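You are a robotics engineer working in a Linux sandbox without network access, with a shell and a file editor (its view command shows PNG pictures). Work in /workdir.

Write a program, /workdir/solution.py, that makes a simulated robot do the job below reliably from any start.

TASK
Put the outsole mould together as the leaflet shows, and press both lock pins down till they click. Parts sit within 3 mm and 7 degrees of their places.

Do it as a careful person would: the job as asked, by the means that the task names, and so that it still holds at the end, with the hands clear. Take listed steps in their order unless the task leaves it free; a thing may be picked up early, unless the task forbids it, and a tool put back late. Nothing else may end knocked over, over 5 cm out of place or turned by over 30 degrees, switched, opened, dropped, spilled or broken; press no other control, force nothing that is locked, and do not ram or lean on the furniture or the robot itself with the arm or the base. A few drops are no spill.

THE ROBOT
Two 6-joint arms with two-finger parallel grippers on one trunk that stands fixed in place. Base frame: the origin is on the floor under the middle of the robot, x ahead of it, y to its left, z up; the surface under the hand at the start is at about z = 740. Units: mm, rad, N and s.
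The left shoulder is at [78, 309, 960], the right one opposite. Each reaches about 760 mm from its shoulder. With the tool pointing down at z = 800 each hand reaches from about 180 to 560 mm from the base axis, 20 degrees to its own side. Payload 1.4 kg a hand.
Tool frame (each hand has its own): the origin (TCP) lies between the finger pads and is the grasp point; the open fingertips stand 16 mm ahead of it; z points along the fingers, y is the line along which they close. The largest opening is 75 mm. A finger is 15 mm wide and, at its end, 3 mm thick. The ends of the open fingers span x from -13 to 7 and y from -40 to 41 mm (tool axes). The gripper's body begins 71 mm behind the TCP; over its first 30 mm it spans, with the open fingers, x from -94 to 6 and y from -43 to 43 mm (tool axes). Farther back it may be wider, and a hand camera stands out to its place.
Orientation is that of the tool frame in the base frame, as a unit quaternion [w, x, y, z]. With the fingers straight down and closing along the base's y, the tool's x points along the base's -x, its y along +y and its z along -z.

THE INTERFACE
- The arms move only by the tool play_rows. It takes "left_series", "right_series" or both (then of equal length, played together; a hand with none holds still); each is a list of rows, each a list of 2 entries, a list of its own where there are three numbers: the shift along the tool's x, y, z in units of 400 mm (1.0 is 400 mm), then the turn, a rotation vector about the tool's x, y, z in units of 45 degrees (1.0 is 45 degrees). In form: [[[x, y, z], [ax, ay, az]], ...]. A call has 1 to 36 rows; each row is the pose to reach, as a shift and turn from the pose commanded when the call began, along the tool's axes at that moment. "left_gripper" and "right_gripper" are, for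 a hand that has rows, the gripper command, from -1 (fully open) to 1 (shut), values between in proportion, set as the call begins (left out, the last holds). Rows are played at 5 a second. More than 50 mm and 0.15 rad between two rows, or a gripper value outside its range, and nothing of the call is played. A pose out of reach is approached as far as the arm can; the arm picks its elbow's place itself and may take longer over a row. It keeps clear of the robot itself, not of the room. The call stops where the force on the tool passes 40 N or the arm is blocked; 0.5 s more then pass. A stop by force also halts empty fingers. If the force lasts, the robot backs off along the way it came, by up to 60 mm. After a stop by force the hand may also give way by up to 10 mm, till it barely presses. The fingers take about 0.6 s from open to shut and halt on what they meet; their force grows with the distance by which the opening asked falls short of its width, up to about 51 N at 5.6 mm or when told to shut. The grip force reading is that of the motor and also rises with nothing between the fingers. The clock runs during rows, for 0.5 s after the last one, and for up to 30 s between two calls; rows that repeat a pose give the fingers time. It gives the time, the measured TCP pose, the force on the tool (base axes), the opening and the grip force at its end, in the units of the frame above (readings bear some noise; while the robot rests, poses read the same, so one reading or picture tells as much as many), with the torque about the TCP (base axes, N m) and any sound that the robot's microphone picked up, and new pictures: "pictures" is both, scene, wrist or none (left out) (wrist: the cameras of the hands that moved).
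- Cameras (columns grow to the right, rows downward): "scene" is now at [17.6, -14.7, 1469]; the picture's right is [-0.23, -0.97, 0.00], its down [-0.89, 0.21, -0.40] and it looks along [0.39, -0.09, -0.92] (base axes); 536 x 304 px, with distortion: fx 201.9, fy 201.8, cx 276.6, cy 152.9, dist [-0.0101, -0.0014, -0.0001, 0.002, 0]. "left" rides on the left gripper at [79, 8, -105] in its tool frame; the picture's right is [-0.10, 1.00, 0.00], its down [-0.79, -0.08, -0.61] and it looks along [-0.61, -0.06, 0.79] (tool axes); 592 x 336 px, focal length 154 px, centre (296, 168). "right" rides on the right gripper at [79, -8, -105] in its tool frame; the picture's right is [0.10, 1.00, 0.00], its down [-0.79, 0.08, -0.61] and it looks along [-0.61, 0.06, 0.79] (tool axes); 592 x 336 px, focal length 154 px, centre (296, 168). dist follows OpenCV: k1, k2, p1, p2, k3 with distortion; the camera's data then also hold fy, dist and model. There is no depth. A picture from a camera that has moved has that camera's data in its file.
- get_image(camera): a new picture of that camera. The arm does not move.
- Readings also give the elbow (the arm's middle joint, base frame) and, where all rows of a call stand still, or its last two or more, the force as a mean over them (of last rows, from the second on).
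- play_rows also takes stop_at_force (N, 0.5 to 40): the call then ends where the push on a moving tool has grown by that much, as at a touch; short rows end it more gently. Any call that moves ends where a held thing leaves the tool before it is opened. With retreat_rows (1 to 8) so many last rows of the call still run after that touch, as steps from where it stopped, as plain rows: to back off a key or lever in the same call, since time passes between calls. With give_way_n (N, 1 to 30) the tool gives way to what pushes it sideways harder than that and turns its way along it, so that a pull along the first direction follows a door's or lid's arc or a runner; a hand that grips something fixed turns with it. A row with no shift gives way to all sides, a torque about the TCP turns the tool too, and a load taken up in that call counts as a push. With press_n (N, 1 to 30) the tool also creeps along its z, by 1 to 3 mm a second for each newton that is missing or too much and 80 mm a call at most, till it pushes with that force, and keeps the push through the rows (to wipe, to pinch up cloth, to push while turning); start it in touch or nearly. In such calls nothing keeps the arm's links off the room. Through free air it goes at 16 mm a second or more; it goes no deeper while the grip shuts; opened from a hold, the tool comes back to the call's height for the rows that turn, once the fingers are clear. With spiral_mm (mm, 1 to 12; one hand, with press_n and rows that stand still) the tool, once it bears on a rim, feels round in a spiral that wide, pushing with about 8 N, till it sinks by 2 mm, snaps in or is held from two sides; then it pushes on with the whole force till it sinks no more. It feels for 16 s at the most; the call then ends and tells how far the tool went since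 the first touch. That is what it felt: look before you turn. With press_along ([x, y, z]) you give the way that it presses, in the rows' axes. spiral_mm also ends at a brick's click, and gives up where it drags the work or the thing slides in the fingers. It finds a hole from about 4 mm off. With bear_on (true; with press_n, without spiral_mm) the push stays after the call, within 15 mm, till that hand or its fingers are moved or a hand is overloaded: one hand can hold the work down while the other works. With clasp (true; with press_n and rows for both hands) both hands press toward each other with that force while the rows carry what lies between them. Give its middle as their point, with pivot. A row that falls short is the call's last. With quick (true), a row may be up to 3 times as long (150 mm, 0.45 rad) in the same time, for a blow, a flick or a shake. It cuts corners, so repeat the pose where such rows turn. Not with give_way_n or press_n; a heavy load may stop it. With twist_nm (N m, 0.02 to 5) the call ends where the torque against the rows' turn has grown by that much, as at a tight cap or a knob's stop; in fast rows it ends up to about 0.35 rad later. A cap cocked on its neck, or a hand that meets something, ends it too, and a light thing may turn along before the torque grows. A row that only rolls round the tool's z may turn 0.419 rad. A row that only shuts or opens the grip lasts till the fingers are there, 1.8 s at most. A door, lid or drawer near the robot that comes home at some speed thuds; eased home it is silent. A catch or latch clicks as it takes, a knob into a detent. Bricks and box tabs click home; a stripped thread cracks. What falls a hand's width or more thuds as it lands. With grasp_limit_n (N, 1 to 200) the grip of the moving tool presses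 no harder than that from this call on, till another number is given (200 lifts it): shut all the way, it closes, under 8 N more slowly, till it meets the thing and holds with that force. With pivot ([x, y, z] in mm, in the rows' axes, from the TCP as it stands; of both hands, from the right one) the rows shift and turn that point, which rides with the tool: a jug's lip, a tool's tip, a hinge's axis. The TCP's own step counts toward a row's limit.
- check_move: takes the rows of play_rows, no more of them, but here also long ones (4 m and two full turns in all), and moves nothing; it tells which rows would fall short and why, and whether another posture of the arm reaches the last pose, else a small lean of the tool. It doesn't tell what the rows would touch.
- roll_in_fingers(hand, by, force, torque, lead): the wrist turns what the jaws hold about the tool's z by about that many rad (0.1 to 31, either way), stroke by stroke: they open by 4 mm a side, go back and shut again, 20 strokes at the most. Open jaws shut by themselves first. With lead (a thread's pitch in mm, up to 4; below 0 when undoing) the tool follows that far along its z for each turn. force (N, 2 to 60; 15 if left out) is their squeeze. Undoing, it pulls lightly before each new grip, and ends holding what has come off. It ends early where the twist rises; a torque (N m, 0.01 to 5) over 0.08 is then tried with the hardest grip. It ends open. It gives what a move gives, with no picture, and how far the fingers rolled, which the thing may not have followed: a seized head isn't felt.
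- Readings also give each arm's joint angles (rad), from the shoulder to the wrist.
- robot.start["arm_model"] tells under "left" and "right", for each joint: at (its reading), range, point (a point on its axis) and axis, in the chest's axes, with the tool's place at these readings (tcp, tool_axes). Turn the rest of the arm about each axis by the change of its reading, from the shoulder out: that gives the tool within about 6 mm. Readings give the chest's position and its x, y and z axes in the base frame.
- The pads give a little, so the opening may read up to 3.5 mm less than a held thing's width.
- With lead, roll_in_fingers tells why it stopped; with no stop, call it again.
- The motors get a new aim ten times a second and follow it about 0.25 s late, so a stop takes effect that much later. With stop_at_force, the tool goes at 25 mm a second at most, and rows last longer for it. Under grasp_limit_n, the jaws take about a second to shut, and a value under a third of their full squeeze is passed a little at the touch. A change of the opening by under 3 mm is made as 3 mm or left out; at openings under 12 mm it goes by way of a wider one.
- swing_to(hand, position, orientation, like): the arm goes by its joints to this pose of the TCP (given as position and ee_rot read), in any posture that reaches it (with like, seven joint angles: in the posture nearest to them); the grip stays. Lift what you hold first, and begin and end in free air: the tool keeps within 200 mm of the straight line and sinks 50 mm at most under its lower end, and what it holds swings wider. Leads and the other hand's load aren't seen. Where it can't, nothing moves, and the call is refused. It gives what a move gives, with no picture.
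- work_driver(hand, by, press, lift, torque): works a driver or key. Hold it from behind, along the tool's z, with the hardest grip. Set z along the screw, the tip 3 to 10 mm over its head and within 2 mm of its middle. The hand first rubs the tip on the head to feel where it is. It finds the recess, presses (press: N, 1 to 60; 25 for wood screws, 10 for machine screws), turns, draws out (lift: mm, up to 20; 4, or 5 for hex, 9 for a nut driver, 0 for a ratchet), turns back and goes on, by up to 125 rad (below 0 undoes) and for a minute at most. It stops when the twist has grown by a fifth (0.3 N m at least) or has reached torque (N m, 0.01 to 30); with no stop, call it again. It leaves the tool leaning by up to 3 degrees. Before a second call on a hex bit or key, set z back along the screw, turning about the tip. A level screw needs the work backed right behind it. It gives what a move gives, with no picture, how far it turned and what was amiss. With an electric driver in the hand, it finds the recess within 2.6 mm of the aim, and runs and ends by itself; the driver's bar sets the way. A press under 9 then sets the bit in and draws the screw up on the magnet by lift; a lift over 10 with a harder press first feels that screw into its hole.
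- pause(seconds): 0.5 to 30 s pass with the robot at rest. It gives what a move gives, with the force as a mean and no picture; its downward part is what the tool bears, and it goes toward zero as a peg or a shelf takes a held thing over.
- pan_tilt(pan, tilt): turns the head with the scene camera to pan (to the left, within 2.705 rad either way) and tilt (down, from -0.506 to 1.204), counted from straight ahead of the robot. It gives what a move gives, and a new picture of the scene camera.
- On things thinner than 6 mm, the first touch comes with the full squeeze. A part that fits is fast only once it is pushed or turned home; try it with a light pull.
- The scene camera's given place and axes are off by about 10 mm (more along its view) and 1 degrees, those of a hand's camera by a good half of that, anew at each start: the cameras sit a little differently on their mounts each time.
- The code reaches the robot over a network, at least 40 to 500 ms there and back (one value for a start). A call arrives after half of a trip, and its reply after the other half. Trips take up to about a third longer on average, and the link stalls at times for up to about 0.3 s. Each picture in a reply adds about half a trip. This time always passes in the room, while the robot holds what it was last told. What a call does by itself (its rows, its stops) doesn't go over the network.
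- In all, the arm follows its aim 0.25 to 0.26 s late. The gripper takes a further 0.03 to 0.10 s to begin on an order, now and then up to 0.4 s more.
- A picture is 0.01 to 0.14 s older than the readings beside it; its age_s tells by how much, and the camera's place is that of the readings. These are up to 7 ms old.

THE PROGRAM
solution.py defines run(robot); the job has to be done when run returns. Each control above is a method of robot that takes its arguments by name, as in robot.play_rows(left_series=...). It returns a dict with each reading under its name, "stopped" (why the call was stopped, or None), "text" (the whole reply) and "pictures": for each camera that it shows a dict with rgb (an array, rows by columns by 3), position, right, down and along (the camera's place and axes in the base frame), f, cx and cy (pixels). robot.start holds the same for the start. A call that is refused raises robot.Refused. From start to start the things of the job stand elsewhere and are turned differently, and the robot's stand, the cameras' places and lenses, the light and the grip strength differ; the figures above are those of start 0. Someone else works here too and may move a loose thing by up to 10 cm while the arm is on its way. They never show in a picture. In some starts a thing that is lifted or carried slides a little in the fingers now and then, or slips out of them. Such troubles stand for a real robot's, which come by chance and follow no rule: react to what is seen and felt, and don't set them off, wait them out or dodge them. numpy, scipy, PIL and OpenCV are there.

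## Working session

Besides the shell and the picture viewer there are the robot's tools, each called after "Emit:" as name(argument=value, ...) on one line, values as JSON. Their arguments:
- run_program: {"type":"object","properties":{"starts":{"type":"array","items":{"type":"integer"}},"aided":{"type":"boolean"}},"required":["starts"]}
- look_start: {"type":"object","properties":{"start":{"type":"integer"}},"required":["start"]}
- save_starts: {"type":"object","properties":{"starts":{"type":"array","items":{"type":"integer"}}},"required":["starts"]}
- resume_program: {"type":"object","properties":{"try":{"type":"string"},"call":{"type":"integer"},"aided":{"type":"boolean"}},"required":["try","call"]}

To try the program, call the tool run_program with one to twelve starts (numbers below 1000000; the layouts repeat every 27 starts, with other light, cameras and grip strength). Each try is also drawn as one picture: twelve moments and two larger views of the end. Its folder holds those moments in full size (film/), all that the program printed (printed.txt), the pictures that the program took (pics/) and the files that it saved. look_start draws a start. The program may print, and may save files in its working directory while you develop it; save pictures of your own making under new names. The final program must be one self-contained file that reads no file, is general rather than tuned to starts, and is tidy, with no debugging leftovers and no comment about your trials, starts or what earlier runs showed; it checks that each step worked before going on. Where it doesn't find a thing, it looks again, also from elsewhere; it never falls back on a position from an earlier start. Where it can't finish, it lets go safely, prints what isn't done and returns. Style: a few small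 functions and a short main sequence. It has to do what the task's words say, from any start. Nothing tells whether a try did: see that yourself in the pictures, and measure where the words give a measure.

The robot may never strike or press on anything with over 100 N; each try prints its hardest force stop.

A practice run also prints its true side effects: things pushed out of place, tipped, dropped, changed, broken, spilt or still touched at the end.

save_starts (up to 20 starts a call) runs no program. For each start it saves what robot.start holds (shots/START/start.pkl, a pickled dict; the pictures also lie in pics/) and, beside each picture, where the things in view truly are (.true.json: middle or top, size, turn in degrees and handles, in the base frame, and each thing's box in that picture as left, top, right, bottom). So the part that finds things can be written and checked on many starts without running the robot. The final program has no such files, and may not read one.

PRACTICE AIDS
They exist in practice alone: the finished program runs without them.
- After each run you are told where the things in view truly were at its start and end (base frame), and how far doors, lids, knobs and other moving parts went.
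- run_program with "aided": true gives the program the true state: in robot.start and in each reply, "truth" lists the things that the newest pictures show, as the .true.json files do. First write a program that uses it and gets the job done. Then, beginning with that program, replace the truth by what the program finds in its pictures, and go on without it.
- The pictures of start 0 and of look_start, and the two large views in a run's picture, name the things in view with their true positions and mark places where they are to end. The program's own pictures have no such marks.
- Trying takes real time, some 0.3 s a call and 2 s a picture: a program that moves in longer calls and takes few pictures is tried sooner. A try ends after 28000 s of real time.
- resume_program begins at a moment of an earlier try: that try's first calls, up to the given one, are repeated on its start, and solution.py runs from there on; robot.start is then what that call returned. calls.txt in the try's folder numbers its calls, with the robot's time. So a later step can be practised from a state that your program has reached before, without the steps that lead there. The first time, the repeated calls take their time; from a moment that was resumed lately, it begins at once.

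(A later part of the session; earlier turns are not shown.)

```bash
cd /workdir; cat src/30_vision.py src/40_filter.py
```

```text
# ---------------------------------------------------------------- pictures

FINGER_RIDGE = np.array([(6.9, 3.05, 14), (7, 7.4, -11), (7.3, 23.7, -50)])
FINGER_BACK = np.array([(-12.8, 0.92, 13), (-42.6, 0.92, -34)])
FINGER_END = np.array([(6.9, 0.9, 16.1), (6.9, 1.8, 16.1)])
FINGER_OUTLINE = np.array([*FINGER_END, *FINGER_RIDGE, (9, 24, -72), (-55, 0, -56), *FINGER_BACK[::-1]])
BODY_FRONT = np.array([(7, -52, -56), (7, 52, -56), (25, 62, -95), (25, -62, -95)])
BODY = np.array(list(itertools.product((-94, 25), (-52, 52), (-62, -160))))
GREYS = ('pale', 'paper', 'steel')
TABLE_FRONT, TABLE_BACK, TABLE_END = -240, 340, 488


def finger_points(points, width, side):
    return (np.asarray(points, float) + (0, width / 2, 0)) * (1, side, 1)


def ramp(values, low, high):
    return np.clip((values - low) / (high - low), 0, 1).astype(np.float32)


def sampled(image, pixels):
    pixels = np.float32(pixels)
    return cv2.remap(image, pixels[..., 0], pixels[..., 1], cv2.INTER_CUBIC, borderMode=cv2.BORDER_REPLICATE)


def hidden(points, eye, things):
    """Which of the points one of the things hides from the eye."""
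    covered, rays = np.zeros(len(points), bool), unit(points - eye)
    for thing in things:
        back = inverse(thing.where())
        near = norm(np.cross(rays, moved(thing.where(), thing.middle) - eye), axis=1) < norm(thing.extent)
        for prism in thing.prisms if near.any() else ():
            covered[near] |= prism.hides(moved(back, points[near]), moved(back, eye))
    return covered


class View:
    """A picture from a hand's camera, with its colours judged against the table's."""

    def __init__(self, arm, picture):
        self.arm, self.focal = arm, picture['f']
        self.centre = np.array([picture['cx'], picture['cy']]) - 0.5
        self.rgb = cv2.GaussianBlur(np.float32(picture['rgb']), (0, 0), 0.6)
        self.size = np.array(self.rgb.shape[1::-1])
        self.place()
        logs = np.log(self.rgb + 6)
        colour = np.dstack([logs[..., 0] - logs[..., 1], logs[..., 1] - logs[..., 2], logs[..., 1]])
        warm, yellow, light = np.moveaxis(colour - self.table_colour(colour), -1, 0)
        lit = ramp(light, -2.0, -1.4)
        self.tones = {
            'green': ramp(-warm, 0.15, 0.45),
            'pale': ramp(-yellow - warm, 0.08, 0.25) * ramp(warm, -0.4, -0.25) * lit,
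            'paper': ramp(-yellow - warm, 0.04, 0.12) * ramp(light, -0.5, -0.25),
            'steel': ramp(-yellow - warm, 0, 0.2) * ramp(warm, -0.4, -0.25),
            'yellow': ramp(yellow, 0.15, 0.5) * ramp(yellow - warm, 0, 0.25),
            'brown': ramp(warm + yellow, 0.08, 0.24) * ramp(warm, 0.03, 0.1) * ramp(yellow - warm, -0.6, -0.3) * lit,
            'copper': ramp(warm, 0.25, 0.45),
            'red': ramp(warm - yellow, 0.4, 0.9),
            'dark': 1 - ramp(light, -1.3, -0.6)}

    def place(self):
        """Takes over the filter's present idea of the camera's pose."""
        self.tool, self.mount = self.arm.tool(), self.arm.mount()
        self.camera = self.tool @ self.mount
        mask = np.zeros(self.size[::-1], np.uint8)
        for arm in (self.arm, self.arm.other):
            fingers = [finger_points(FINGER_OUTLINE, arm.width, side) for side in (-1, 1)]
            for part in fingers + [BODY_FRONT if arm is self.arm else BODY]:
                corners = moved(arm.tool(), part)
                if arm is self.arm:
                    cv2.fillPoly(mask, [np.int32(np.round(self.pixels(corners)))], 1)
                elif moved(inverse(self.camera), corners)[:, 2].min() > 20:
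                    cv2.fillPoly(mask, [cv2.convexHull(np.int32(np.round(self.pixels(corners))))], 1)
        self.open = cv2.dilate(mask, np.ones((5, 5), np.uint8)) == 0

    def table_colour(self, colour):
        """The commonest colour where the table should be; its hue is kept from picture to picture."""
        rows, columns = np.mgrid[4:self.size[1]:6, 4:self.size[0]:6]
        spots = self.on_level(np.dstack([columns, rows]), 0)
        seen = colour[rows, columns][self.open[rows, columns] & (np.abs(spots[..., 0] + 80) < 450)
                                     & (np.abs(spots[..., 1] + 40) < 190)]
        hue = self.arm.table_hue
        if hue is None:
            hue = np.median(seen[seen[:, 2] > np.percentile(seen[:, 2], 40), :2], 0)
        alike = seen[norm(seen[:, :2] - hue, axis=1) < 0.08]
        if len(alike) > 150:
            self.arm.table_hue = np.median(alike[:, :2], 0)
            self.arm.table_light = np.percentile(alike[:, 2], 65)
        return np.float32([*self.arm.table_hue, self.arm.table_light])

    def pixels(self, points):
        local = moved(inverse(self.camera), points)
        return local[..., :2] / np.maximum(local[..., 2:], 1) * self.focal + self.centre

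    def on_level(self, pixels, height):
        """Where the rays through the pixels meet the level plane at this height."""
        rays = np.concatenate([(pixels - self.centre) / self.focal, np.ones_like(pixels[..., :1])], -1)
        rays = rays @ self.camera[:3, :3].T
        return self.camera[:3, 3] + rays * (height - self.camera[2, 3]) / np.minimum(rays[..., 2:], -0.01)

    def inside(self, pixels):
        return ((pixels > 3) & (pixels < self.size - 4)).all(-1)

    def shows(self, points):
        """Which points lie in the picture and are not behind the gripper."""
        pixels = self.pixels(points)
        shown = self.inside(pixels)
        shown[shown] = self.open[tuple(np.int32(np.round(pixels[shown])).T[::-1])]
        return shown

    def edge_offsets(self, pixels, normals, tone, spread):
        """How far along each normal the likeliest edge lies, and how clear it is (0 to 1).

        tone is the colour expected on the inner side, or None for an edge of any colours.
        """
        reach = min(2.5 * spread.max() + 1, 16)
        steps = np.arange(-reach - 2, reach + 2.01, 0.5)
        lines = pixels[:, None] + normals[:, None] * steps[:, None]
        colours = sampled(self.rgb, lines)
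        rise = norm(colours[:, 2:] - colours[:, :-2], axis=2)
        level = (norm(colours[:, :-6], axis=2) + norm(colours[:, 6:], axis=2)) / 2 + 30
        before, here, after = rise[:, 1:-3], rise[:, 2:-2], rise[:, 3:-1]
        clear = ramp(here / level, 0.02, 0.16 if tone in ('', 'pale', 'paper', 'dark') else 0.07) * (here >= before) * (here > after)
        if tone not in ('', 'steel'):
            tones = sampled(self.tones[tone], lines)
            clear = clear * ramp(tones[:, :-6] - tones[:, 6:], -0.05 if tone in GREYS else 0.05, 0.3)
        steps = steps[3:-3]
        best = (clear * np.sqrt(here) * np.exp(-0.5 * (steps / spread[:, None]) ** 2)).argmax(1)
        before, here, after, clear = (a[np.arange(len(best)), best] for a in (before, here, after, clear))
        fine = 0.25 * (before - after) / np.minimum(before - 2 * here + after, -1e-6)
        return steps[best] + np.clip(fine, -0.5, 0.5), clear * (np.abs(steps[best]) < 2.5 * spread + 1)

    def plan_view(self, tone, middle, radius, height, step, known):
        """A tone on a level square seen from above: 1 where it is, -1 where not, 0 where unseen or known."""
        unknown = np.ones_like(self.tones[tone])
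        for thing in known:
            corners = moved(thing.where(), thing.corners)
            corners = corners[moved(inverse(self.camera), corners)[:, 2] > 15]
            if len(corners) and (tone in GREYS or thing.prisms[0].tone not in GREYS):
                hull = cv2.convexHull(np.int32(np.round(self.pixels(corners))))
                cv2.fillPoly(unknown, [hull], 0)
                cv2.polylines(unknown, [hull], True, 0, 4)
        offsets = np.arange(-round(radius / step), round(radius / step) + 1) * step
        points = np.stack(np.broadcast_arrays(middle[0] + offsets, middle[1] + offsets[:, None], height), -1)
        pixels = self.pixels(points)
        plan = (2 * sampled(self.tones[tone], pixels) - 1) * (sampled(unknown, pixels) > 0.5) * self.shows(points)
        if radius < 150:
            plan[plan < 0] *= ~hidden(points[plan < 0], self.camera[:3, 3], known)
        return plan

    def shadow(self, points, height):
        """Where the points appear in a plan view at this height."""
        eye = self.camera[:3, 3]
        return (eye + (points - eye) * (height - eye[2]) / np.minimum(points[:, 2:] - eye[2], -5))[:, :2]

    def stencil(self, prisms, where, spot, radius, step):
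        """Weights that add up to 1 over a plan view about the spot in which just these prisms stand out."""
        side = 2 * round(radius / step) + 1
        mask = np.zeros((side, side), np.uint8)

        def cells(loop, z):
            flat = self.shadow(moved(where, np.c_[loop, np.full(len(loop), z)]), spot[2])
            return np.int32(np.round(((flat - spot[:2]) / step + side // 2) * 16))

        for prism in prisms:
            loops = [cells(prism.outline, prism.top)]
            if prism.shows == 'silhouette':
                loops = [cv2.convexHull(np.vstack(loops + [cells(prism.outline, prism.bottom)]))]
            elif prism.bottom == 0:
                loops += [cells(hole, prism.top) for hole in prism.holes]
            cv2.fillPoly(mask, loops, 1, shift=4)
        brush = cv2.getStructuringElement(cv2.MORPH_ELLIPSE, (7, 7))
        outer, inner = cv2.dilate(mask, brush) - mask, mask - cv2.erode(mask, brush, iterations=2)
        return np.float32(inner / max(inner.sum(), 1) - outer / max(outer.sum(), 1)) / 2

    def search(self, name, guess, spot, radius, turns, known=(), more_views=()):
        """The best match for each turn of a guess about a spot, shifted within a radius; best first."""
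        prisms = [prism for prism in SHAPES[name] if prism.tone]
        corners = moved(guess, corner_points(prisms))
        spot = np.array([*spot[:2], moved(guess, UP * prisms[0].top)[2]])
        margin = norm(self.shadow(corners, spot[2]) - spot[:2], axis=1).max() * 1.1 + 12
        step = 2.0 if margin > 120 else 1.0
        margin = round(min(margin, 250) / step) * step
        tones = {prism.tone: [like for like in prisms if like.tone == prism.tone] for prism in prisms}
        plans = [np.mean([view.plan_view(tone, spot, radius + margin, spot[2], step, known)
                          for view in (self, *more_views)], 0) for tone in tones]
        found = []
        for turn in turns:
            where = pose(spot, rot_z(turn)) @ pose(-spot) @ guess
            scores = sum(share * cv2.matchTemplate(plan, self.stencil(alike, where, spot, margin, step), cv2.TM_CCORR)
                         for share, alike, plan in zip((1,) if len(tones) == 1 else (0.7, 0.3), tones.values(), plans))
            _, score, _, cell = cv2.minMaxLoc(scores)
            found.append((score, pose([*(np.array(cell) - len(scores) // 2) * step, 0]) @ where))
        return sorted(found, key=lambda match: -match[0])

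    def blobs(self, tone, known):
        """Area and middle of the patches of a tone on the table that the known things do not explain.

        A lock pin's red head may hang over the table's front edge.
        """
        front = TABLE_FRONT - 25 * (tone == 'red')
        plan = np.uint8(self.plan_view(tone, (0, 0), 500, 8, 2, known) > 0.1)
        _, _, stats, middles = cv2.connectedComponentsWithStats(plan)
        return [(4 * area, middle) for area, middle in zip(stats[1:, 4], 2 * middles[1:] - 500)
                if area > 10 and middle[0] < TABLE_END and front < middle[1] < TABLE_BACK
                and norm(middle - self.camera[:2, 3]) < 430]


# ---------------------------------------------------------------- what is where

ARM_ERRORS = {
    'stand': np.array([100, 100, 2.5, 0.4 * DEG, 0.4 * DEG, 1 * DEG]),
    'offset': np.array([1.5, 2, 2, 2.5, 2.5, 2.5]) * DEG,
    'sag': np.array([0, 0.08, 0.15, 0.4, 0.4, 0.4]) * DEG,
    'play': np.array([0.05, 0.03, 0.03, 0.05, 0.05, 0.05]) * DEG,
    'lash': np.array([0, 0, 0, 0.08, 0.08, 0.08]) * DEG,
    'wobble': np.array([0.1, 0.08, 0.08, 0.15, 0.15, 0.15]) * DEG,
    'mount': np.array([6, 6, 8, 0.5 * DEG, 0.5 * DEG, 0.5 * DEG])}
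USUAL_ERRORS = {
    'sag': np.array([0, 0.02, 0.04, 0.35, 0.45, 0.3]) * DEG,
    'play': np.array([-0.15, -0.02, 0, -0.03, -0.04, -0.03]) * DEG,
    'lash': np.array([0, 0, 0, 0.09, 0.08, 0.08]) * DEG}
# How far the outline of a thing may be shifted and swollen in one picture (pixels), and its size be off (mm²).
OUTLINE_ERRORS = np.array([0.16, 0.16, 1.4, 70])
TABLE_HEIGHT = 740
ALUMINIUM = 2.65e-5  # N per mm³


def matched(misfits, clear):
    """How well each edge of a thing was found; its outline as a whole may have swollen or shrunk a little."""
    swelling = np.clip(misfits @ clear / (clear.sum() + 4), -0.8, 0.8)
    return clear * (np.abs(misfits - swelling) < 1)


class ArmModel:
    """Where an arm's tool and camera truly are, given its joint readings."""

    def __init__(self, name, reading):
        self.name, self.side = name, 1 if name == 'left' else -1
        self.shoulder = pose((60, 300 * self.side, 960))
        self.stand = pose((0, -520, -TABLE_HEIGHT), rot_z(90 * DEG)) @ self.shoulder
        self.errors = {key: np.zeros(6) + USUAL_ERRORS.get(key, 0) for key in ARM_ERRORS}
        self.table_hue = self.table_light = self.angles = self.load = self.other = None
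        self.direction, self.travel = np.zeros(6), np.zeros(6)
        self.read(reading)

    def read(self, reading):
        j, mirror = reading[self.name + '_joint angles'], -self.side
        angles = np.array([mirror * j[0], j[1], j[3] - 90 * DEG, j[4], mirror * (90 * DEG - j[5]), mirror * j[6]])
        if self.angles is not None:
            self.direction = np.clip(self.direction + (angles - self.angles) / (0.2 * DEG), -1, 1)
            self.travel += np.abs(angles - self.angles)
        self.angles, self.width = angles, reading[self.name + '_width']

    def causes(self, angles):
        """What each kind of joint error is proportional to."""
        load = gravity_torques(angles)
        return {'offset': 1, 'sag': load, 'play': self.direction, 'lash': np.tanh(load / 0.08), 'wobble': 1}

    def bias(self, angles):
        return sum(self.errors[key] * cause for key, cause in self.causes(angles).items())

    def root(self):
        return nudged(self.stand, self.errors['stand'])

    def tool(self, angles=None):
        angles = self.angles if angles is None else angles
        return self.root() @ chain(angles + self.bias(angles))[0]

    def mount(self):
        along, right = np.array([-0.609, -0.06 * self.side, 0.791]), np.array([-0.098 * self.side, 0.995, 0])
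        axes = Rotation.from_matrix(np.c_[right, np.cross(along, right), along]).as_matrix()
        return nudged(pose((79.3, 7.8 * self.side, -105.4), axes), self.errors['mount'])


class Thing:
    """A part on the table or in the mould; while it is held, its pose is counted from the tool."""

    def __init__(self, name, where):
        self.name, self.prisms, self.pose, self.holder = name, SHAPES[name], where, None
        self.corners = corner_points(self.prisms)
        self.middle = (self.corners.max(0) + self.corners.min(0)) / 2
        self.extent = self.corners.max(0) - self.middle
        self.weight = ALUMINIUM * sum(prism.volume for prism in self.prisms)

    def where(self):
        return self.holder.tool() @ self.pose if self.holder else self.pose

    def top(self):
        return moved(self.where(), UP * self.prisms[0].top)


class World:
    """A Kalman filter over the arms' errors and the things' poses, fed with edges in pictures."""

    def __init__(self, arms):
        self.arms, self.things, self.slots, self.covariance = arms, [], {}, np.zeros((0, 0))
        for arm, other in zip(arms, arms[::-1]):
            arm.other = other
            for key, spread in ARM_ERRORS.items():
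                self.doubt((arm, key), spread)
        self.base = self.add('base', pose(), np.zeros(6))

    def doubt(self, key, spread, afresh=False):
        """Adds uncertainty to an entry of the filter, or starts the entry afresh."""
        if key not in self.slots:
            self.slots[key] = slice(len(self.covariance), len(self.covariance) + len(spread))
            self.covariance = np.pad(self.covariance, (0, len(spread)))
        slot = self.slots[key]
        if afresh:
            self.covariance[slot, :] = self.covariance[:, slot] = 0
        self.covariance[slot, slot] += np.diag(np.square(spread)) if np.ndim(spread) == 1 else spread @ spread.T

    def add(self, name, where, spread):
        self.things.append(Thing(name, where))
        self.doubt(self.things[-1], spread)
        return self.things[-1]

    def remove(self, thing):
        gone = self.slots.pop(thing)
        self.things.remove(thing)
        self.covariance = np.delete(np.delete(self.covariance, gone, 0), gone, 1)
        self.slots = {key: slice(6 * k, 6 * k + 6) for k, key in enumerate(self.slots)}

    def shift(self, change):
        for key, slot in self.slots.items():
            if isinstance(key, Thing):
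                key.pose = nudged(key.pose, change[slot]) if change[slot].any() else key.pose
            else:
                key[0].errors[key[1]] += change[slot]

    def age(self, arm):
        """Lets the arm's wobble drift by as much as its joints have moved."""
        kept = np.exp(-0.06 - arm.travel.sum() / 2 - arm.travel / (0.05, 0.4, 0.4, 0.4, 0.2, 0.2))
        slot = self.slots[arm, 'wobble']
        self.covariance[slot, :] *= kept[:, None]
        self.covariance[:, slot] *= kept
        arm.errors['wobble'] *= kept
        self.doubt((arm, 'wobble'), ARM_ERRORS['wobble'] * np.sqrt(1 - kept ** 2))
        arm.travel = np.zeros(6)

    def tool_rates(self, arm):
        """The tool's twist for each entry of the filter."""
        rates, root = np.zeros((6, len(self.covariance))), arm.root()
        joints = np.kron(np.eye(2), root[:3, :3]) @ jacobian(arm.angles + arm.bias(arm.angles))
        for key, cause in arm.causes(arm.angles).items():
            rates[:, self.slots[arm, key]] = joints * cause
        rates[:, self.slots[arm, 'stand']] = carried_twist(root, arm.tool())
        return rates

    def hand_over(self, thing, arm):
        """Counts a thing's pose from this arm's tool from now on, or from the mould if arm is None."""
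        tool, where, slot = (arm or thing.holder).tool(), thing.where(), self.slots[thing]
        rates = carried_twist(tool, where) @ self.tool_rates(arm or thing.holder)
        turn, change = np.kron(np.eye(2), tool[:3, :3]), np.eye(len(self.covariance))
        change[slot] = turn.T @ (change[slot] - rates) if arm else turn @ change[slot] + rates
        self.covariance = change @ self.covariance @ change.T
        (arm or thing.holder).load = thing if arm else None
        thing.holder, thing.pose = arm, inverse(tool) @ where if arm else where

    def visible_edges(self, view, thing):
        """Rows of point, direction and outer side for the thing's edges in view, and their tones.

        A plate's outline against another plate is left out, and at the pocket's rim its top edge stands in for it.
        """
        where, eye = thing.where(), view.camera[:3, 3]
        rows, tones = [], []
        for prism in thing.prisms:
            if prism.tone:
                edges = prism.edges(moved(inverse(where), eye))
                rows.append(edges[:, :9])
                tones += ['' if hole else prism.tone for hole in edges[:, 9]]
        rows, tones = np.vstack(rows).reshape(-1, 3, 3) @ where[:3, :3].T, np.array(tones, str)
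        rows[:, 0] += where[:3, 3]
        seen = np.ones(len(rows), bool)
        if thing.name in PLATE_X:
            sunk = self.base.prisms[0].distance(rows[:, 0]) < 2.5
            rows[sunk, 0] += thing.prisms[0].top * where[:3, 2]
            tones[sunk] = ''
            plates = [other for other in self.things if other is not thing and other.name in PLATE_X]
            seen = sunk | ~hidden(3 * rows[:, 0] - 2 * eye, eye, plates)
        seen &= view.shows(rows[:, 0])
        seen[seen] = ~hidden(rows[seen, 0], eye, self.things)
        return rows[seen], tones[seen]

    @staticmethod
    def finger_edges(view):
        rows = []
        for side in (-1, 1):
            for line, outward in ((FINGER_RIDGE, (0.3, side, 0.5)), (FINGER_BACK, (-1, -side, 0.5)),
                                  (FINGER_END, (1, 0, 1))):
                line = finger_points(line, view.arm.width, side)
                for a, b in zip(line, line[1:]):
                    count = int(norm(b - a) / 6) + 3
                    rows += [(a + (b - a) * (k + 0.5) / count, unit(b - a), outward) for k in range(count)]
        rows = np.array(rows) @ view.tool[:3, :3].T
        rows[:, 0] += view.tool[:3, 3]
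        return rows, np.full(len(rows), 'dark')

    def edge_rates(self, view, thing, rows):
        """Each edge's pixel, and how far it moves for each outline error and each entry of the filter."""
        points, along, outward = rows.transpose(1, 0, 2)
        arm, axes, rays = view.arm, view.camera[:3, :3], points - view.camera[:3, 3]
        planes = np.cross(along, rays)
        planes *= np.sign((planes * outward).sum(1))[:, None] / norm(planes @ axes[:, :2], axis=1)[:, None]
        pixels, normals = view.pixels(points), planes @ axes[:, :2]
        gain = planes * view.focal / (rays @ axes[:, 2:])

        def about(frame, axes=np.eye(4)):
            return np.hstack([gain, np.cross(points - frame[:3, 3], gain)]) @ np.kron(np.eye(2), axes[:3, :3])

        holder = thing.holder if thing else arm
        rates = np.zeros((len(points), len(self.covariance)))
        if holder is not arm:
            rates -= about(view.tool) @ self.tool_rates(arm)
            if holder:
                rates += about(holder.tool()) @ self.tool_rates(holder)
        if thing:
            rates[:, self.slots[thing]] += about(thing.where(), holder.tool() if holder else np.eye(4))
        rates[:, self.slots[arm, 'mount']] -= about(view.camera, view.tool)
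        farther = (moved(thing.where(), thing.middle) - view.camera[:3, 3]) / thing.extent.max() ** 2 if thing else 0 * UP
        return pixels, np.c_[normals, np.ones(len(points)), gain @ farther], rates

    def measure(self, view, thing, covariance, narrowing):
        """Looks for a thing's edges near their expected places; None stands for the fingers."""
        rows, tones = self.visible_edges(view, thing) if thing else self.finger_edges(view)
        pixels, normals, rates = self.edge_rates(view, thing, rows)
        spread = np.clip(np.sqrt(np.abs((rates @ covariance * rates).sum(1))) * narrowing, 0.9, 6)
        offsets, clear = np.zeros((2, len(rows)))
        for tone in set(tones):
            k = tones == tone
            offsets[k], clear[k] = view.edge_offsets(pixels[k], normals[k, :2], tone, spread[k])
        return rates, normals, offsets, clear, spread

    def observe(self, view, things, hint=None, least=-1):
        """Fits the things to the picture; gives the share of each one's edges that was found (-1: unseen).

        hint is an entry of the filter and a change to it from which the fit begins. The fit is taken
        back if the share of all edges is under least, and the second result tells whether it was kept.
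        """
        prior, total = self.covariance, np.zeros(len(self.covariance))
        if hint:
            total[self.slots[hint[0]]] = hint[1]
            self.shift(total)
            view.place()
        for narrowing in (1.3, 0.7, 0.35, 0.15, 0):
            measured = [self.measure(view, thing, prior, narrowing) for thing in things]
            step = np.zeros(len(prior))
            for round_ in range(3):
                weight, pull = np.zeros_like(prior), np.zeros(len(prior))
                for rates, normals, offsets, clear, spread in measured:
                    misfit = (offsets - rates @ step) / (spread * (1.5, 0.8, 0.6)[round_])
                    shares = clear / (1 + misfit ** 2) / spread * min(2, 120 / (len(clear) + 1))
                    both = np.c_[rates, normals, offsets]
                    sums = both.T @ (both * shares[:, None])
                    own = slice(len(prior), -1)
                    sums -= sums[:, own] @ np.linalg.solve(sums[own, own] + np.diag(OUTLINE_ERRORS ** -2.0), sums[own])
                    weight += sums[:len(prior), :len(prior)]
                    pull += sums[:len(prior), -1]
                posterior = np.linalg.solve(np.eye(len(prior)) + prior @ weight, prior)
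                step = posterior @ (pull + weight @ total) - total
            self.shift(step)
            total += step
            view.place()
        found = [matched(offsets - rates @ step, clear) for rates, _, offsets, clear, _ in measured]
        kept = sum(map(sum, found)) > least * sum(map(len, found))
        if kept:
            self.covariance = (posterior + posterior.T) / 2
        else:
            self.shift(-total)
            view.place()
        return [edges.mean() if len(edges) > 8 else -1 for edges in found], kept

    def find_fingers(self, view):
        """Learns how the camera sits on its mount from where the fingers stand in the picture."""
        rows, _ = self.finger_edges(view)
        normals = self.edge_rates(view, None, rows)[1][:, :2]
        shifts = np.mgrid[-18:19:2, -18:19:2, -22:23:2].reshape(3, -1).T
        pixels = view.pixels(rows[:, 0] - (shifts @ view.tool[:3, :3].T)[:, None])
        light = np.log(view.rgb[..., 1] + 10)
        contrast = np.clip(sampled(light, pixels + 2.5 * normals) - sampled(light, pixels - 2.5 * normals), -0.5, 0.5)
        hint = (view.arm, 'mount'), np.r_[shifts[contrast.sum(1).argmax()], 0, 0, 0]
        return self.observe(view, [None], hint)[0][0]

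    def find_base(self, view):
        """Ties the arm to the mould by the base in the picture; tells whether it was found."""
        found = view.search('base', pose(), (0, 0), 160, np.arange(-12, 13, 3) * DEG)[0][1]
        root = view.arm.root()
        hint = (view.arm, 'stand'), twist_between(root, inverse(found) @ root)
        return self.observe(view, [self.base], hint, least=0.55)[0][0] >= 0.55
```

```bash
cd /workdir; cat t_cap.py; python3 t_cap.py 2>&1 | tail -70 | cut -c1-220; cat dev/hook.py | head -120
```

```text
import pickle,glob,re,numpy as np,os,sys
def th(o):
    t=o.get('truth') or []
    return t['things'] if isinstance(t,dict) else t
for d in sorted(glob.glob('runs/0[4-9]*')):
    if not os.path.exists(d+'/log.pkl') or (len(sys.argv)>1 and d[5:8]<sys.argv[1]): continue
    try: st,L=pickle.load(open(d+'/log.pkl','rb'))
    except Exception as e: continue
    T=[th(l[2]) for l in L]
    B=None
    for o in [th(st)]+T:
        b=[x for x in o if x['name']=='pouring bush']
        if b: B=np.array([b[0]['centre'][0]+104,b[0]['centre'][1]-324.7,740]); 
        if b: break
    if B is None: continue
    if abs(b[0]['centre'][2]-779)>1:
        f=[x for o in T for x in o if x['name']=='mould frame']
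        if not f: continue
        B=np.array([round((f[0]['centre'][0]-47)/50)*50+47,round((f[0]['centre'][1]-10)/50)*50+10.3,740])
    def P(t): p=t['centre']-B; return np.array([-p[1],p[0],p[2]])
    for side in (1,-1):
        tr=[]
        for n,o in enumerate(T):
            p=[t for t in o if t['name']=='lock pin' and np.hypot(P(t)[0]-119*side,P(t)[1])<6 and P(t)[2]<95]
            if p: tr.append((n,p[0],o))
        for k in range(1,len(tr)):
            if P(tr[k-1][1])[2]-30>44.5>=P(tr[k][1])[2]-30:
                def S(j):
                    n,p,o=tr[min(j,len(tr)-1)]; q=P(p)
                    s=f"P({q[0]-119*side:.0f},{q[1]:.0f},{q[2]-30:.0f})t{p['tilt']}"
                    for t in o:
                        if t['name']=='mould lid': s+=f" L({P(t)[0]:.0f},{P(t)[1]:.0f})y{t['yaw']+90:.0f}"
                    for t in o:
                        if t['name']=='mould frame': s+=f" F({P(t)[0]:.0f},{P(t)[1]:.0f})"
                    s+=' '+''.join((f'v{P(t)[1]:.0f}' if abs(t['centre'][2]-800)<2.5 and t['tilt']<15 else 'X') for t in o if t['name']=='air vent')
                    return s
                n=tr[k][0]
                w=[(L[n][2][h+'_width']) for h in ('left','right')]
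                print(d[5:],n+1,side,'held' if L[n][1].get('right_gripper',L[n][1].get('left_gripper')) is None and min(abs(x-18.5) for x in w)<2 else 'FREE',S(k-1),'>',S(k),'>',S(k+2))
060_start2 40 1 held P(1,1,48)t1 L(0,1)y0 F(0,0) v1 > P(1,0,43)t2 L(0,0)y0 F(0,0) v1 > P(2,1,56)t1 L(0,0)y0 F(0,0) v1
060_start2 54 1 held P(2,2,48)t1 L(1,1)y0 F(0,0) v1 > P(0,0,42)t0 L(0,0)y0 F(0,0) v1 > P(0,0,42)t0 L(0,0)y0 F(0,0) v1
060_start2 72 1 held P(0,0,45)t1 L(0,0)y0 F(0,0) v1 > P(1,0,43)t1 L(0,0)y0 F(0,0) v1 > P(1,0,43)t1 L(0,0)y0 F(0,0) v1
060_start2 85 1 held P(1,0,47)t2 L(0,0)y0 F(0,0) v1 > P(1,0,43)t2 L(0,0)y0 F(0,0) v1 > P(1,0,42)t1 L(0,0)y0 F(0,0) v1
060_start2 97 1 held P(1,-1,48)t1 L(0,0)y-1 F(0,0) v0 > P(0,0,43)t1 L(0,0)y0 F(0,0) v0 > P(1,0,43)t1 L(0,0)y0 F(0,0) v0
060_start2 119 1 held P(1,1,45)t1 L(1,1)y0 F(0,0) v1 > P(1,1,42)t2 L(1,1)y0 F(0,0) v1 > P(1,1,42)t1 L(1,1)y0 F(0,0) v1
060_start2 136 1 held P(2,2,47)t1 L(1,1)y0 F(0,0) v1 > P(1,1,42)t2 L(1,0)y0 F(0,0) v1 > P(1,1,42)t2 L(1,0)y0 F(0,0) v1
060_start2 150 1 held P(1,1,46)t1 L(0,1)y0 F(0,0) v1 > P(1,1,44)t1 L(0,0)y0 F(0,0) v1 > P(1,1,43)t1 L(0,0)y0 F(0,0) v1
060_start2 163 1 held P(0,1,45)t1 L(1,1)y0 F(0,0) v1 > P(0,0,43)t1 L(1,1)y0 F(0,0) v1 > P(0,0,53)t1 L(0,0)y0 F(0,0) v0
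060_start2 174 1 held P(0,0,48)t1 L(0,0)y0 F(0,0) v1 > P(0,0,44)t1 L(0,0)y0 F(0,0) v1 > P(0,0,42)t0 L(0,0)y0 F(0,0) v1
060_start2 186 1 held P(0,0,47)t1 L(0,0)y0 F(0,0) v0 > P(0,0,43)t1 L(0,0)y0 F(0,0) v0 > P(0,0,43)t1 L(0,0)y0 F(0,0) v0
060_start2 202 1 held P(0,1,47)t1 L(1,1)y0 F(0,0) v1 > P(1,1,43)t2 L(1,1)y0 F(0,0) v1 > P(1,1,42)t2 L(1,1)y0 F(0,0) v1
060_start2 248 1 held P(1,0,47)t1 L(1,0)y0 F(0,0) v1 > P(1,-1,44)t1 L(1,0)y-1 F(0,-1) v0 > P(0,0,43)t1 L(1,0)y0 F(0,0) X
060_start2 262 1 held P(1,1,47)t1 L(1,0)y0 F(0,0) X > P(0,1,43)t1 L(1,0)y0 F(0,0) X > P(1,1,54)t1 L(0,1)y0 F(0,0) X
060_start2 275 1 held P(0,0,46)t2 L(0,0)y0 F(0,0) X > P(0,0,44)t2 L(0,0)y0 F(0,0) X > P(0,1,43)t1 L(0,0)y0 F(0,0) X
061_start4 90 1 FREE P(0,0,50)t3 L(0,1)y0 F(0,0) XX > P(0,2,43)t3 L(0,1)y0 F(0,0) XX > P(0,2,43)t3 L(0,1)y0 F(0,0) XX
061_start4 160 -1 FREE P(-1,1,50)t0 L(0,1)y0 F(0,0) XX > P(-1,1,43)t2 L(0,0)y0 F(0,0) XX > P(-1,1,43)t2 L(0,0)y0 F(0,0) XX
062_start11 949 1 FREE P(0,-1,51)t1 L(1,-2)y0 F(0,-1) v-1v-2 > P(0,-2,43)t4 L(0,-1)y0 F(0,-1) v-1v-2 > P(0,-2,43)t4 L(0,-1)y0 F(0,-1) v-1v-2
062_start11 1000 -1 FREE P(1,-1,48)t1 L(0,-1)y0 F(0,-1) v-1v-2 > P(1,-2,43)t5 L(0,-1)y0 F(0,-1) v-1X > P(1,-2,43)t5 L(0,-1)y0 F(0,-1) v-1X
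062_start13 1197 1 FREE P(2,0,48)t1 L(1,-1)y0 F(0,-1) v0 > P(1,0,43)t3 L(1,-1)y0 F(0,-1) v0 > P(1,0,43)t3 L(1,-1)y0 F(0,-1) v0
062_start13 1271 -1 FREE P(0,0,50)t1 L(1,-1)y0 F(0,-1) v0v0 > P(2,-1,43)t4 L(1,-1)y0 F(0,-1) v0v0 > P(2,-2,43)t5 L(1,-1)y0 F(0,-1) v0v0
062_start9 673 1 FREE P(1,0,52)t1 L(1,0)y0 F(0,0) v1v1 > P(1,2,40)t5 L(1,0)y0 F(0,0) XX > P(1,2,40)t5 L(1,0)y0 F(0,0) XX
062_start9 764 -1 FREE P(0,1,49)t0 L(1,0)y0 F(0,0) X > P(2,1,43)t4 L(1,0)y0 F(0,0) X > P(3,1,43)t6 L(1,0)y0 F(0,0) X
064_start9 11 1 held P(0,0,46)t1 L(1,0)y0 F(0,0) v1v1 > P(0,0,44)t0 L(1,0)y0 F(0,0) v1v1 > P(0,0,43)t0 L(1,0)y0 F(0,0) v1v1
065_start9 9 1 FREE P(1,-1,51)t1 L(1,0)y0 F(0,0) v0v1 > P(1,0,43)t1 L(1,0)y0 F(0,0) v0v1 > P(1,0,43)t1 L(1,0)y0 F(0,0) v0v1
065_start9 25 1 FREE P(1,-1,53)t2 L(1,0)y0 F(0,0) v0v1 > P(2,0,43)t3 L(1,0)y0 F(0,0) v0v1 > P(2,0,43)t3 L(1,0)y0 F(0,0) v0v1
065_start9 44 1 FREE P(1,0,52)t1 L(1,0)y0 F(0,0) v1v1 > P(1,0,43)t1 L(1,0)y0 F(0,0) v1v1 > P(1,0,43)t1 L(1,0)y0 F(0,0) v1v1
065_start9 60 1 FREE P(0,-2,50)t1 L(1,0)y-1 F(0,0) v0v1 > P(0,-1,43)t2 L(1,0)y-1 F(0,0) v0v1 > P(0,-1,43)t2 L(1,0)y-1 F(0,0) v0v1
065_start9 72 1 FREE P(0,-1,53)t2 L(1,0)y-1 F(0,0) v0v2 > P(0,-1,43)t3 L(1,0)y-1 F(0,0) v0v2 > P(0,-1,43)t3 L(1,0)y-1 F(0,0) v0v2
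065_start9 83 1 FREE P(0,-1,53)t2 L(1,0)y0 F(0,0) v1v2 > P(0,-1,43)t3 L(1,0)y0 F(0,0) v1v2 > P(0,-1,43)t3 L(1,0)y0 F(0,0) v1v2
065_start9 95 1 FREE P(2,0,53)t3 L(1,0)y0 F(0,0) v1v2 > P(2,-1,43)t4 L(1,0)y0 F(0,0) v1v2 > P(2,-1,43)t4 L(1,0)y0 F(0,0) v1v2
065_start9 110 1 FREE P(1,-1,51)t1 L(1,0)y-1 F(0,0) v0v2 > P(1,-1,43)t2 L(1,0)y-1 F(0,0) v0v2 > P(1,-1,43)t2 L(1,0)y-1 F(0,0) v0v2
065_start9 141 1 FREE P(2,0,52)t1 L(1,0)y0 F(0,0) v1v1 > P(2,0,43)t4 L(1,0)y0 F(0,0) v1v1 > P(2,0,43)t4 L(1,0)y0 F(0,0) v1v1
065_start9 187 1 FREE P(1,-2,52)t1 L(1,0)y-1 F(0,0) v0v1 > P(0,0,31)t0 L(1,0)y0 F(0,0) v0v1 > P(0,0,31)t0 L(1,0)y0 F(0,0) v0v1
066_start9 33 1 FREE P(0,0,47)t1 L(-433,-293)y29 F(0,-1) XX > P(0,0,43)t1 L(-433,-293)y29 F(0,-1) XX > P(0,0,43)t1 L(-433,-293)y29 F(0,-1) XX
066_start9 53 1 FREE P(0,0,47)t1 L(-433,-293)y29 F(0,-1) XX > P(0,0,43)t0 L(-433,-293)y29 F(0,-1) XX > P(0,0,43)t0 L(-433,-293)y29 F(0,-1) XX
066_start9 84 1 FREE P(0,0,46)t1 L(-433,-293)y29 F(0,-1) XX > P(0,0,43)t1 L(-433,-293)y29 F(0,-1) XX > P(0,0,43)t1 L(-433,-293)y29 F(0,-1) XX
066_start9 107 1 FREE P(1,-2,47)t3 L(-433,-293)y29 F(0,-1) XX > P(0,0,32)t1 L(-433,-293)y29 F(0,-1) XX > P(0,0,32)t1 L(-433,-293)y29 F(0,-1) XX
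067_start9 77 1 held P(0,-1,45)t1 L(-72,-164)y-30 F(-436,-275)  > P(1,-1,43)t1 L(-72,-164)y-30 F(-436,-275)  > P(0,0,43)t1 L(-72,-164)y-30 F(-436,-275) 
072_start16 765 1 held P(0,-1,45)t0 L(-1,0)y0 F(0,0) v0v0 > P(0,-1,44)t0 L(-1,0)y0 F(0,0) v0v0 > P(-2,-1,43)t4 L(-1,0)y0 F(0,0) v0v0
072_start16 816 -1 held P(1,0,46)t1 L(0,0)y0 F(0,0) v0v0 > P(1,0,43)t2 L(0,0)y0 F(0,0) v0v0 > P(1,0,43)t2 L(0,0)y0 F(0,0) v0v0
073_start0 793 1 held P(0,-1,46)t0 L(0,-2)y0 F(0,-1) v-1v-2 > P(0,-1,43)t1 L(0,-2)y0 F(0,-1) v-1v-2 > P(0,-1,43)t1 L(0,-2)y0 F(0,-1) v-1v-2
073_start0 882 -1 held P(0,-1,45)t0 L(0,-1)y0 F(0,-1) v-1 > P(-1,0,44)t0 L(0,-1)y0 F(0,-1) v-1 > P(0,0,43)t0 L(0,-1)y0 F(0,-1) v-1
073_start18 870 1 held P(1,0,49)t1 L(0,0)y0 F(-1,0) v0 > P(1,-1,44)t2 L(0,0)y0 F(0,0) v0 > P(1,0,43)t2 L(0,0)y0 F(0,0) v0
073_start18 949 -1 held P(0,0,45)t0 L(0,0)y0 F(0,0) v0v0 > P(0,0,43)t0 L(0,0)y0 F(0,0) v0v0 > P(0,0,43)t0 L(0,0)y0 F(0,0) v0v0
074_start14 788 1 held P(1,-1,45)t1 L(0,-2)y0 F(0,-1) v-2v-2 > P(0,-1,43)t2 L(0,-2)y0 F(0,-1) v-1v-2 > P(0,-1,43)t2 L(0,-2)y0 F(0,-1) v-1v-2
074_start14 882 -1 held P(0,-1,46)t1 L(0,-2)y0 F(0,-1) v-1v-2 > P(0,-1,44)t1 L(0,-2)y0 F(0,-1) v-1v-2 > P(0,-1,36)t3 L(0,-1)y0 F(0,-1) XX
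074_start15 784 1 held P(1,-1,45)t1 L(1,-1)y0 F(1,-1) v-1v-1 > P(0,0,44)t1 L(0,-1)y0 F(1,-1) v-1v-1 > P(0,0,43)t0 L(0,-1)y0 F(1,-1) v-1v-1
074_start15 880 -1 held P(-1,1,49)t1 L(0,-1)y0 F(1,-1) v0v-1 > P(0,-1,44)t2 L(0,-1)y0 F(1,-1) v0v-1 > P(0,0,43)t1 L(0,-1)y0 F(1,-1) v0v-1
074_start17 780 1 held P(1,0,47)t2 L(1,-1)y0 F(0,-1) v0 > P(1,0,43)t2 L(1,-1)y0 F(0,-1) v0 > P(1,0,42)t2 L(1,-1)y0 F(0,-1) v0
074_start17 889 -1 held P(0,-1,45)t1 L(0,-1)y0 F(0,-1) v0v-1 > P(0,-1,43)t1 L(0,-1)y0 F(0,-1) v0v-1 > P(0,-1,43)t2 L(0,-1)y0 F(0,-1) v0v-1
075_start10 1047 1 held P(0,0,46)t1 L(0,-1)y0 F(-1,-1) v-1v-1 > P(0,0,44)t1 L(0,-1)y0 F(-1,-1) v-1v-1 > P(0,0,44)t1 L(0,-1)y0 F(-1,-1) v-1v-1
075_start10 1137 -1 held P(0,0,45)t1 L(0,-1)y0 F(-1,-1) v0v0 > P(0,0,44)t1 L(0,-1)y0 F(-1,-1) v0v0 > P(0,0,43)t1 L(0,-1)y0 F(-1,-1) v0v0
075_start14 686 1 held P(0,-1,46)t1 L(0,-1)y0 F(0,-1) v-1v-1 > P(-1,0,44)t3 L(-1,0)y0 F(-1,0) XX > P(0,-1,43)t1 L(0,0)y0 F(0,-1) XX
075_start14 802 -1 held P(0,-1,45)t0 L(0,-1)y0 F(0,-1) X > P(0,0,43)t1 L(0,-1)y0 F(0,-1) X > P(0,0,43)t1 L(0,-1)y0 F(0,-1) X
075_start19 747 1 held P(0,-1,45)t1 L(0,0)y0 F(0,-1) v0v0 > P(0,-1,43)t1 L(0,0)y0 F(0,-1) v0v0 > P(0,-1,43)t1 L(0,0)y0 F(0,-1) v0v0
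075_start19 815 -1 held P(-1,0,46)t1 L(0,-1)y0 F(0,-1) v0v-1 > P(0,0,44)t1 L(0,-1)y0 F(0,-1) v0v0 > P(0,0,43)t1 L(0,-1)y0 F(0,-1) v0v0
076_start14 33 1 held P(0,-3,49)t1 L(0,-2)y0 F(0,-1) v-2v-1 > P(0,-1,42)t3 L(0,-1)y0 F(0,-1) v0v-2 > P(0,-1,42)t2 L(0,-1)y0 F(0,-1) v0v-2
076_start14 59 1 held P(1,1,47)t2 L(0,0)y1 F(0,0) v1v-1 > P(0,0,43)t1 L(0,-2)y0 F(0,-1) Xv-1 > P(0,0,43)t1 L(0,-2)y0 F(0,-1) Xv-1
076_start14 70 1 held P(-1,2,52)t2 L(-1,0)y1 F(0,0) Xv-1 > P(0,0,42)t1 L(0,-1)y0 F(0,-1) Xv-1 > P(0,0,43)t1 L(0,-1)y0 F(0,-1) Xv-1
076_start14 83 1 held P(3,0,50)t1 L(2,-1)y0 F(1,-1) Xv-1 > P(1,-1,43)t2 L(0,-1)y0 F(0,-1) XX > P(1,-1,43)t2 L(0,-1)y0 F(0,-1) XX
077_start14 48 1 held P(0,-1,47)t0 L(-1,-2)y0 F(0,-1) v-2v-1 > P(0,0,44)t0 L(-1,-1)y0 F(0,-1) v-1v-1 > P(0,0,43)t0 L(-1,-1)y0 F(0,-1) v-1v-1
077_start14 263 1 held P(0,0,46)t0 L(0,0)y0 F(0,0) v0v0 > P(0,0,44)t0 L(0,0)y0 F(0,0) v0v0 > P(0,0,43)t0 L(0,0)y0 F(0,0) v0v0
077_start14 284 1 held P(0,0,47)t1 L(0,-1)y0 F(0,-1) v-1v0 > P(0,0,43)t1 L(0,-1)y0 F(0,-1) v-1v0 > P(0,0,43)t1 L(0,-1)y0 F(0,-1) v-1v0
077_start14 308 1 held P(2,0,48)t1 L(2,0)y0 F(1,-1) v0v0 > P(1,0,44)t1 L(2,0)y0 F(1,-1) v0v0 > P(0,0,41)t1 L(0,0)y0 F(0,-1) XX
078_start14 68 1 held P(0,2,51)t1 L(0,1)y0 F(0,0) v1v0 > P(0,2,43)t0 L(0,1)y0 F(0,0) v1v0 > P(0,2,42)t1 L(0,1)y0 F(0,0) v2v1
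080_start14 58 1 held P(0,0,45)t1 L(0,0)y0 F(0,-1) v0v0 > P(0,0,43)t1 L(0,0)y0 F(0,-1) v0v0 > P(0,0,43)t1 L(0,0)y0 F(0,-1) v0v0
080_start14 123 1 held P(0,-1,45)t0 L(1,0)y0 F(0,-1) v-1v0 > P(0,0,44)t0 L(1,0)y0 F(0,-1) v0v0 > P(0,0,44)t0 L(1,0)y0 F(0,-1) v0v0
080_start14 164 1 held P(1,0,46)t0 L(1,0)y0 F(0,0) v0v0 > P(0,0,44)t1 L(1,0)y0 F(0,0) v0v0 > P(0,0,44)t1 L(1,0)y0 F(0,0) v0v0
080_start14 238 1 held P(1,1,46)t1 L(1,1)y0 F(0,0) v2v1 > P(1,1,42)t1 L(1,1)y0 F(0,0) v2v1 > P(1,1,42)t1 L(1,1)y0 F(0,0) v2v1


# ======== development harness
import builtins, pickle, sys, time, traceback
np.set_printoptions(precision=2, suppress=True, linewidth=200)
_out = open('out.txt', 'w')
LOG = []
import re
def dbg(*a): builtins.print(f'[{len(LOG)}]', re.sub(r'(?<=[\[ ]) +','',' '.join(map(str,a))), file=_out, flush=True)
KEYS=set()
class Tap:
    def __init__(s, robot): s._r = robot; s.start = robot.start; s.Refused = robot.Refused; s.last = robot.start
    def __getattr__(s, name):
        f = getattr(s._r, name)
        def call(**kw):
            try: o = f(**kw)
            except s.Refused as e:
                LOG.append((name, kw, {'refused': str(e)})); dbg('REFUSED', name, e); raise
            LOG.append((name, kw, o)); s.last = o
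            if o.get('stopped'): dbg('STOPPED', o['stopped'][:150])
            for line in o['text'].split('\n'):
                if name!='check_move' and re.search('heard|reach',line): dbg('SOUND',line[:150])
            return o
        return call
NAMES={'heel tread plate':'heel','arch tread plate':'arch','ball tread plate':'ball','toe tread plate':'toe','size stamp':'stamp','heel filler':'filler','mould frame':'frame','mould lid':'lid','guide pin':'guide pin','air vent':'vent','pouring bush':'bush','lock pin':'lock pin'}
TAP=[]
def all_truth():
    for o in [TAP[0].start]+[l[2] for l in LOG]:
        t=o.get('truth') or []
        yield from (t['things'] if isinstance(t,dict) else t)
BASE=[]
def base_centre():
    if BASE: return BASE[0]
    for t in all_truth():
        if t['name']=='pouring bush': return np.array([t['centre'][0]+104,t['centre'][1]-324.7,740])
def truth_of(thing):
    B=base_centre(); m=moved(thing.where(),thing.middle)
    if B is None: return ''
    t=TAP[0].last.get('truth') or []
    c=[(rot_z(90*DEG)@(t['centre']-B),t) for t in (t['things'] if isinstance(t,dict) else t) if NAMES.get(t['name'])==thing.name]
    if not c: return ''
    p,t=min(c,key=lambda x:norm(x[0]-m)); return f"true err {np.round(m-p,1)} yaw {t['yaw']+90:.0f} tilt {t['tilt']}"
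def show(thing):
    w=thing.where(); return f"{thing.name} {np.round(w[:3,3],1)} yaw {heading(w)/DEG:.1f} up {np.round(w[:2,2]/DEG,1)} {truth_of(thing)}"
def drawview(world,view,things,scale=2,gain=1.2):
    im=cv2.resize(np.clip(view.rgb[...,::-1]*gain,0,255).astype(np.uint8),None,fx=scale,fy=scale,interpolation=cv2.INTER_CUBIC)
    for t in things:
        rows,tones=world.visible_edges(view,t) if t.prisms[0].tone else ([],0)
        if t.name=='leaflet':
            for x,y in view.pixels(moved(t.pose,t.corners[len(t.corners)//2:])): cv2.circle(im,(int(x*scale),int(y*scale)),1,(255,0,0),-1)
        if not len(rows): continue
        px=view.pixels(rows[:,0]); r,n,o,c,s=world.measure(view,t,world.covariance,0)
        for (x,y),oo,cc in zip(px,o,c):
            cv2.circle(im,(int(((x+.5)*scale-.5)*16),int(((y+.5)*scale-.5)*16)),12,(0,255,0) if cc>.3 and abs(oo)<1 else (0,0,255),-1,cv2.LINE_AA,4)
    return im
def wrap(cls,name):
    def deco(f):
        old=getattr(cls,name); setattr(cls,name,lambda s,*a,**k:f(old,s,*a,**k))
    return deco
@wrap(Cell,'look')
def _(old,s,arm,*a,**k):
    E={k:x.copy() for k,x in arm.errors.items()}; v=old(s,arm,*a,**k); E,arm.errors=arm.errors,E; T=arm.tool(); arm.errors=E; e=twist_between(T,arm.tool())
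    dbg('look',arm.name[0],np.round(arm.tool()[:3,3]),'inn',np.round(e[:3],1),' '.join(f'{t.name[:3]}{g*100:.0f}' for t,g in v.shares.items() if g>=0),f'q3 {arm.angles[2]:.1f} |',rel(arm) if arm.load else rel(arm.other) if arm.other.load else '')
    cv2.imwrite(f'o{len(LOG):04d}.jpg',drawview(s,v,s.things)); return v
@wrap(Cell,'recognise')
def _(old,s,view,names,spot,radius,*x):
    o2=s.observe; R=[]
    def obs(v,th,*a,**k): g=o2(v,th,*a,**k); R.append(f'{th[0].name}@{heading(th[0].pose)/DEG:.0f}:{g[0][0]:.2f}'); return g
    s.observe=obs
    try: n,w=old(s,view,names,spot,radius,*x)
    finally: del s.observe
    dbg('  recognise',np.round(spot),' '.join(sorted(R,key=lambda r:-float(r.split(':')[1]))[:3]),'->',n and show(Thing(n,w))); return n,w
SNAP={}
@wrap(Cell,'picture')
def _(old,s,arm):
    v=old(s,arm)
    SNAP[len(LOG)]=dict(arm=arm.name,cov=np.float32(s.covariance),things=[(t.name,t.pose.copy(),t.holder and t.holder.name) for t in s.things],
        arms={a.name:dict(errors={k:e.copy() for k,e in a.errors.items()},angles=a.angles,direction=a.direction,width=a.width,table_hue=a.table_hue,table_light=getattr(a,'table_light',None)) for a in s.arms})
    return v
_init=Trouble.__init__
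def _tinit(s,*a): _init(s,*a); dbg('TROUBLE',*a)
Trouble.__init__=_tinit
def rel(arm):
    t=arm.load
    return f"{t.name} {np.round(t.where()[:3,3],1)} up {np.round(t.where()[:2,2]/DEG,1)} yaw {heading(t.where())/DEG:.1f} {truth_of(t).split(' yaw')[0][5:]}" if t else f"T {np.round(arm.tool()[:3,3],1)}"
WATCH=[]
def watch():
    t=TAP[0].last.get('truth') or []; B=base_centre(); out=''
    for x in (t['things'] if isinstance(t,dict) else t) if WATCH else ():
        n=NAMES.get(x['name']); p=rot_z(90*DEG)@(x['centre']-B)
        if n in('vent','guide pin','lock pin') and p[2]>30 and abs(p[1])<40 and p[0]*WATCH[0]>0 and abs(p[0])<150:
            out+=f"{n[0].upper()}({p[0]:.0f},{p[1]:.0f},{p[2]-30*(n=='lock pin'):.0f})t{x['tilt']}"+(f"y{x['yaw']:.0f} " if n=='vent' else ' ')
    return out
def force(arm): return np.round(rot_z(90*DEG)@TAP[0].last[arm.name+'_wrist_force'],1)
@wrap(Arm,'glide')
def _(old,s,tool,*a,**k):
    r=old(s,tool,*a,**k); e=twist_between(tool,s.tool()); dbg('  glide err',np.round(e[:3],1),np.round(e[3:]/DEG,1),'F',force(s),rel(s)); return r
@wrap(Arm,'grip')
def _(old,s,w,**k):
    T=s.tool(); r=old(s,w,**k); dbg('  grip',round(w,1),'moved',np.round(s.tool()[:3,3]-T[:3,3],1),'w',s.width,rel(s),'leads',np.int32(s.leads.ravel()*1000)); return r
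@wrap(Arm,'squeeze')
def _(old,s):
    T=s.tool(); old(s); dbg('  grip 0 moved',np.round(s.tool()[:3,3]-T[:3,3],1),'w',s.width,rel(s))
CHUNK=[0]
@wrap(Arm,'urge')
def _(old,s,steps,*a,**k):
    if CHUNK[0]:
        def play(aims,**kk):
            del s.play
            for i in range(0,len(aims),CHUNK[0]):
                r=s.play(aims[i:i+CHUNK[0]],**kk); dbg('     .',i+CHUNK[0],'F',force(s),rel(s))
            return r
        s.play=play
    r=old(s,steps,*a,**k)
    if QUIET[0]: QUIET.append('%.1f,%.1f,%.0f'%(*(s.load.where()-steps[-1][0]@s.load.pose)[:2,3],s.load.where()[2,3])+(f'F{norm(steps[-1][1]):.1f}' if norm(steps[-1][1])>.5 else '')); return r
    e=twist_between(steps[-1][0],s.tool()); dbg('  urge  lag',np.round(e[:3],1),np.round(e[3:]/DEG,1),'F',force(s),rel(s),watch()); return r
KIN=[]
@wrap(Arm,'read')
def _(old,s,r):
    old(s,r); KIN.append((len(LOG),s.name,getattr(s,'aim',s.angles).copy(),s.angles.copy(),np.r_[r[s.name+'_wrist_force'],r[s.name+'_torque']],r.get(s.name+'_mean force'),r['t']))
```

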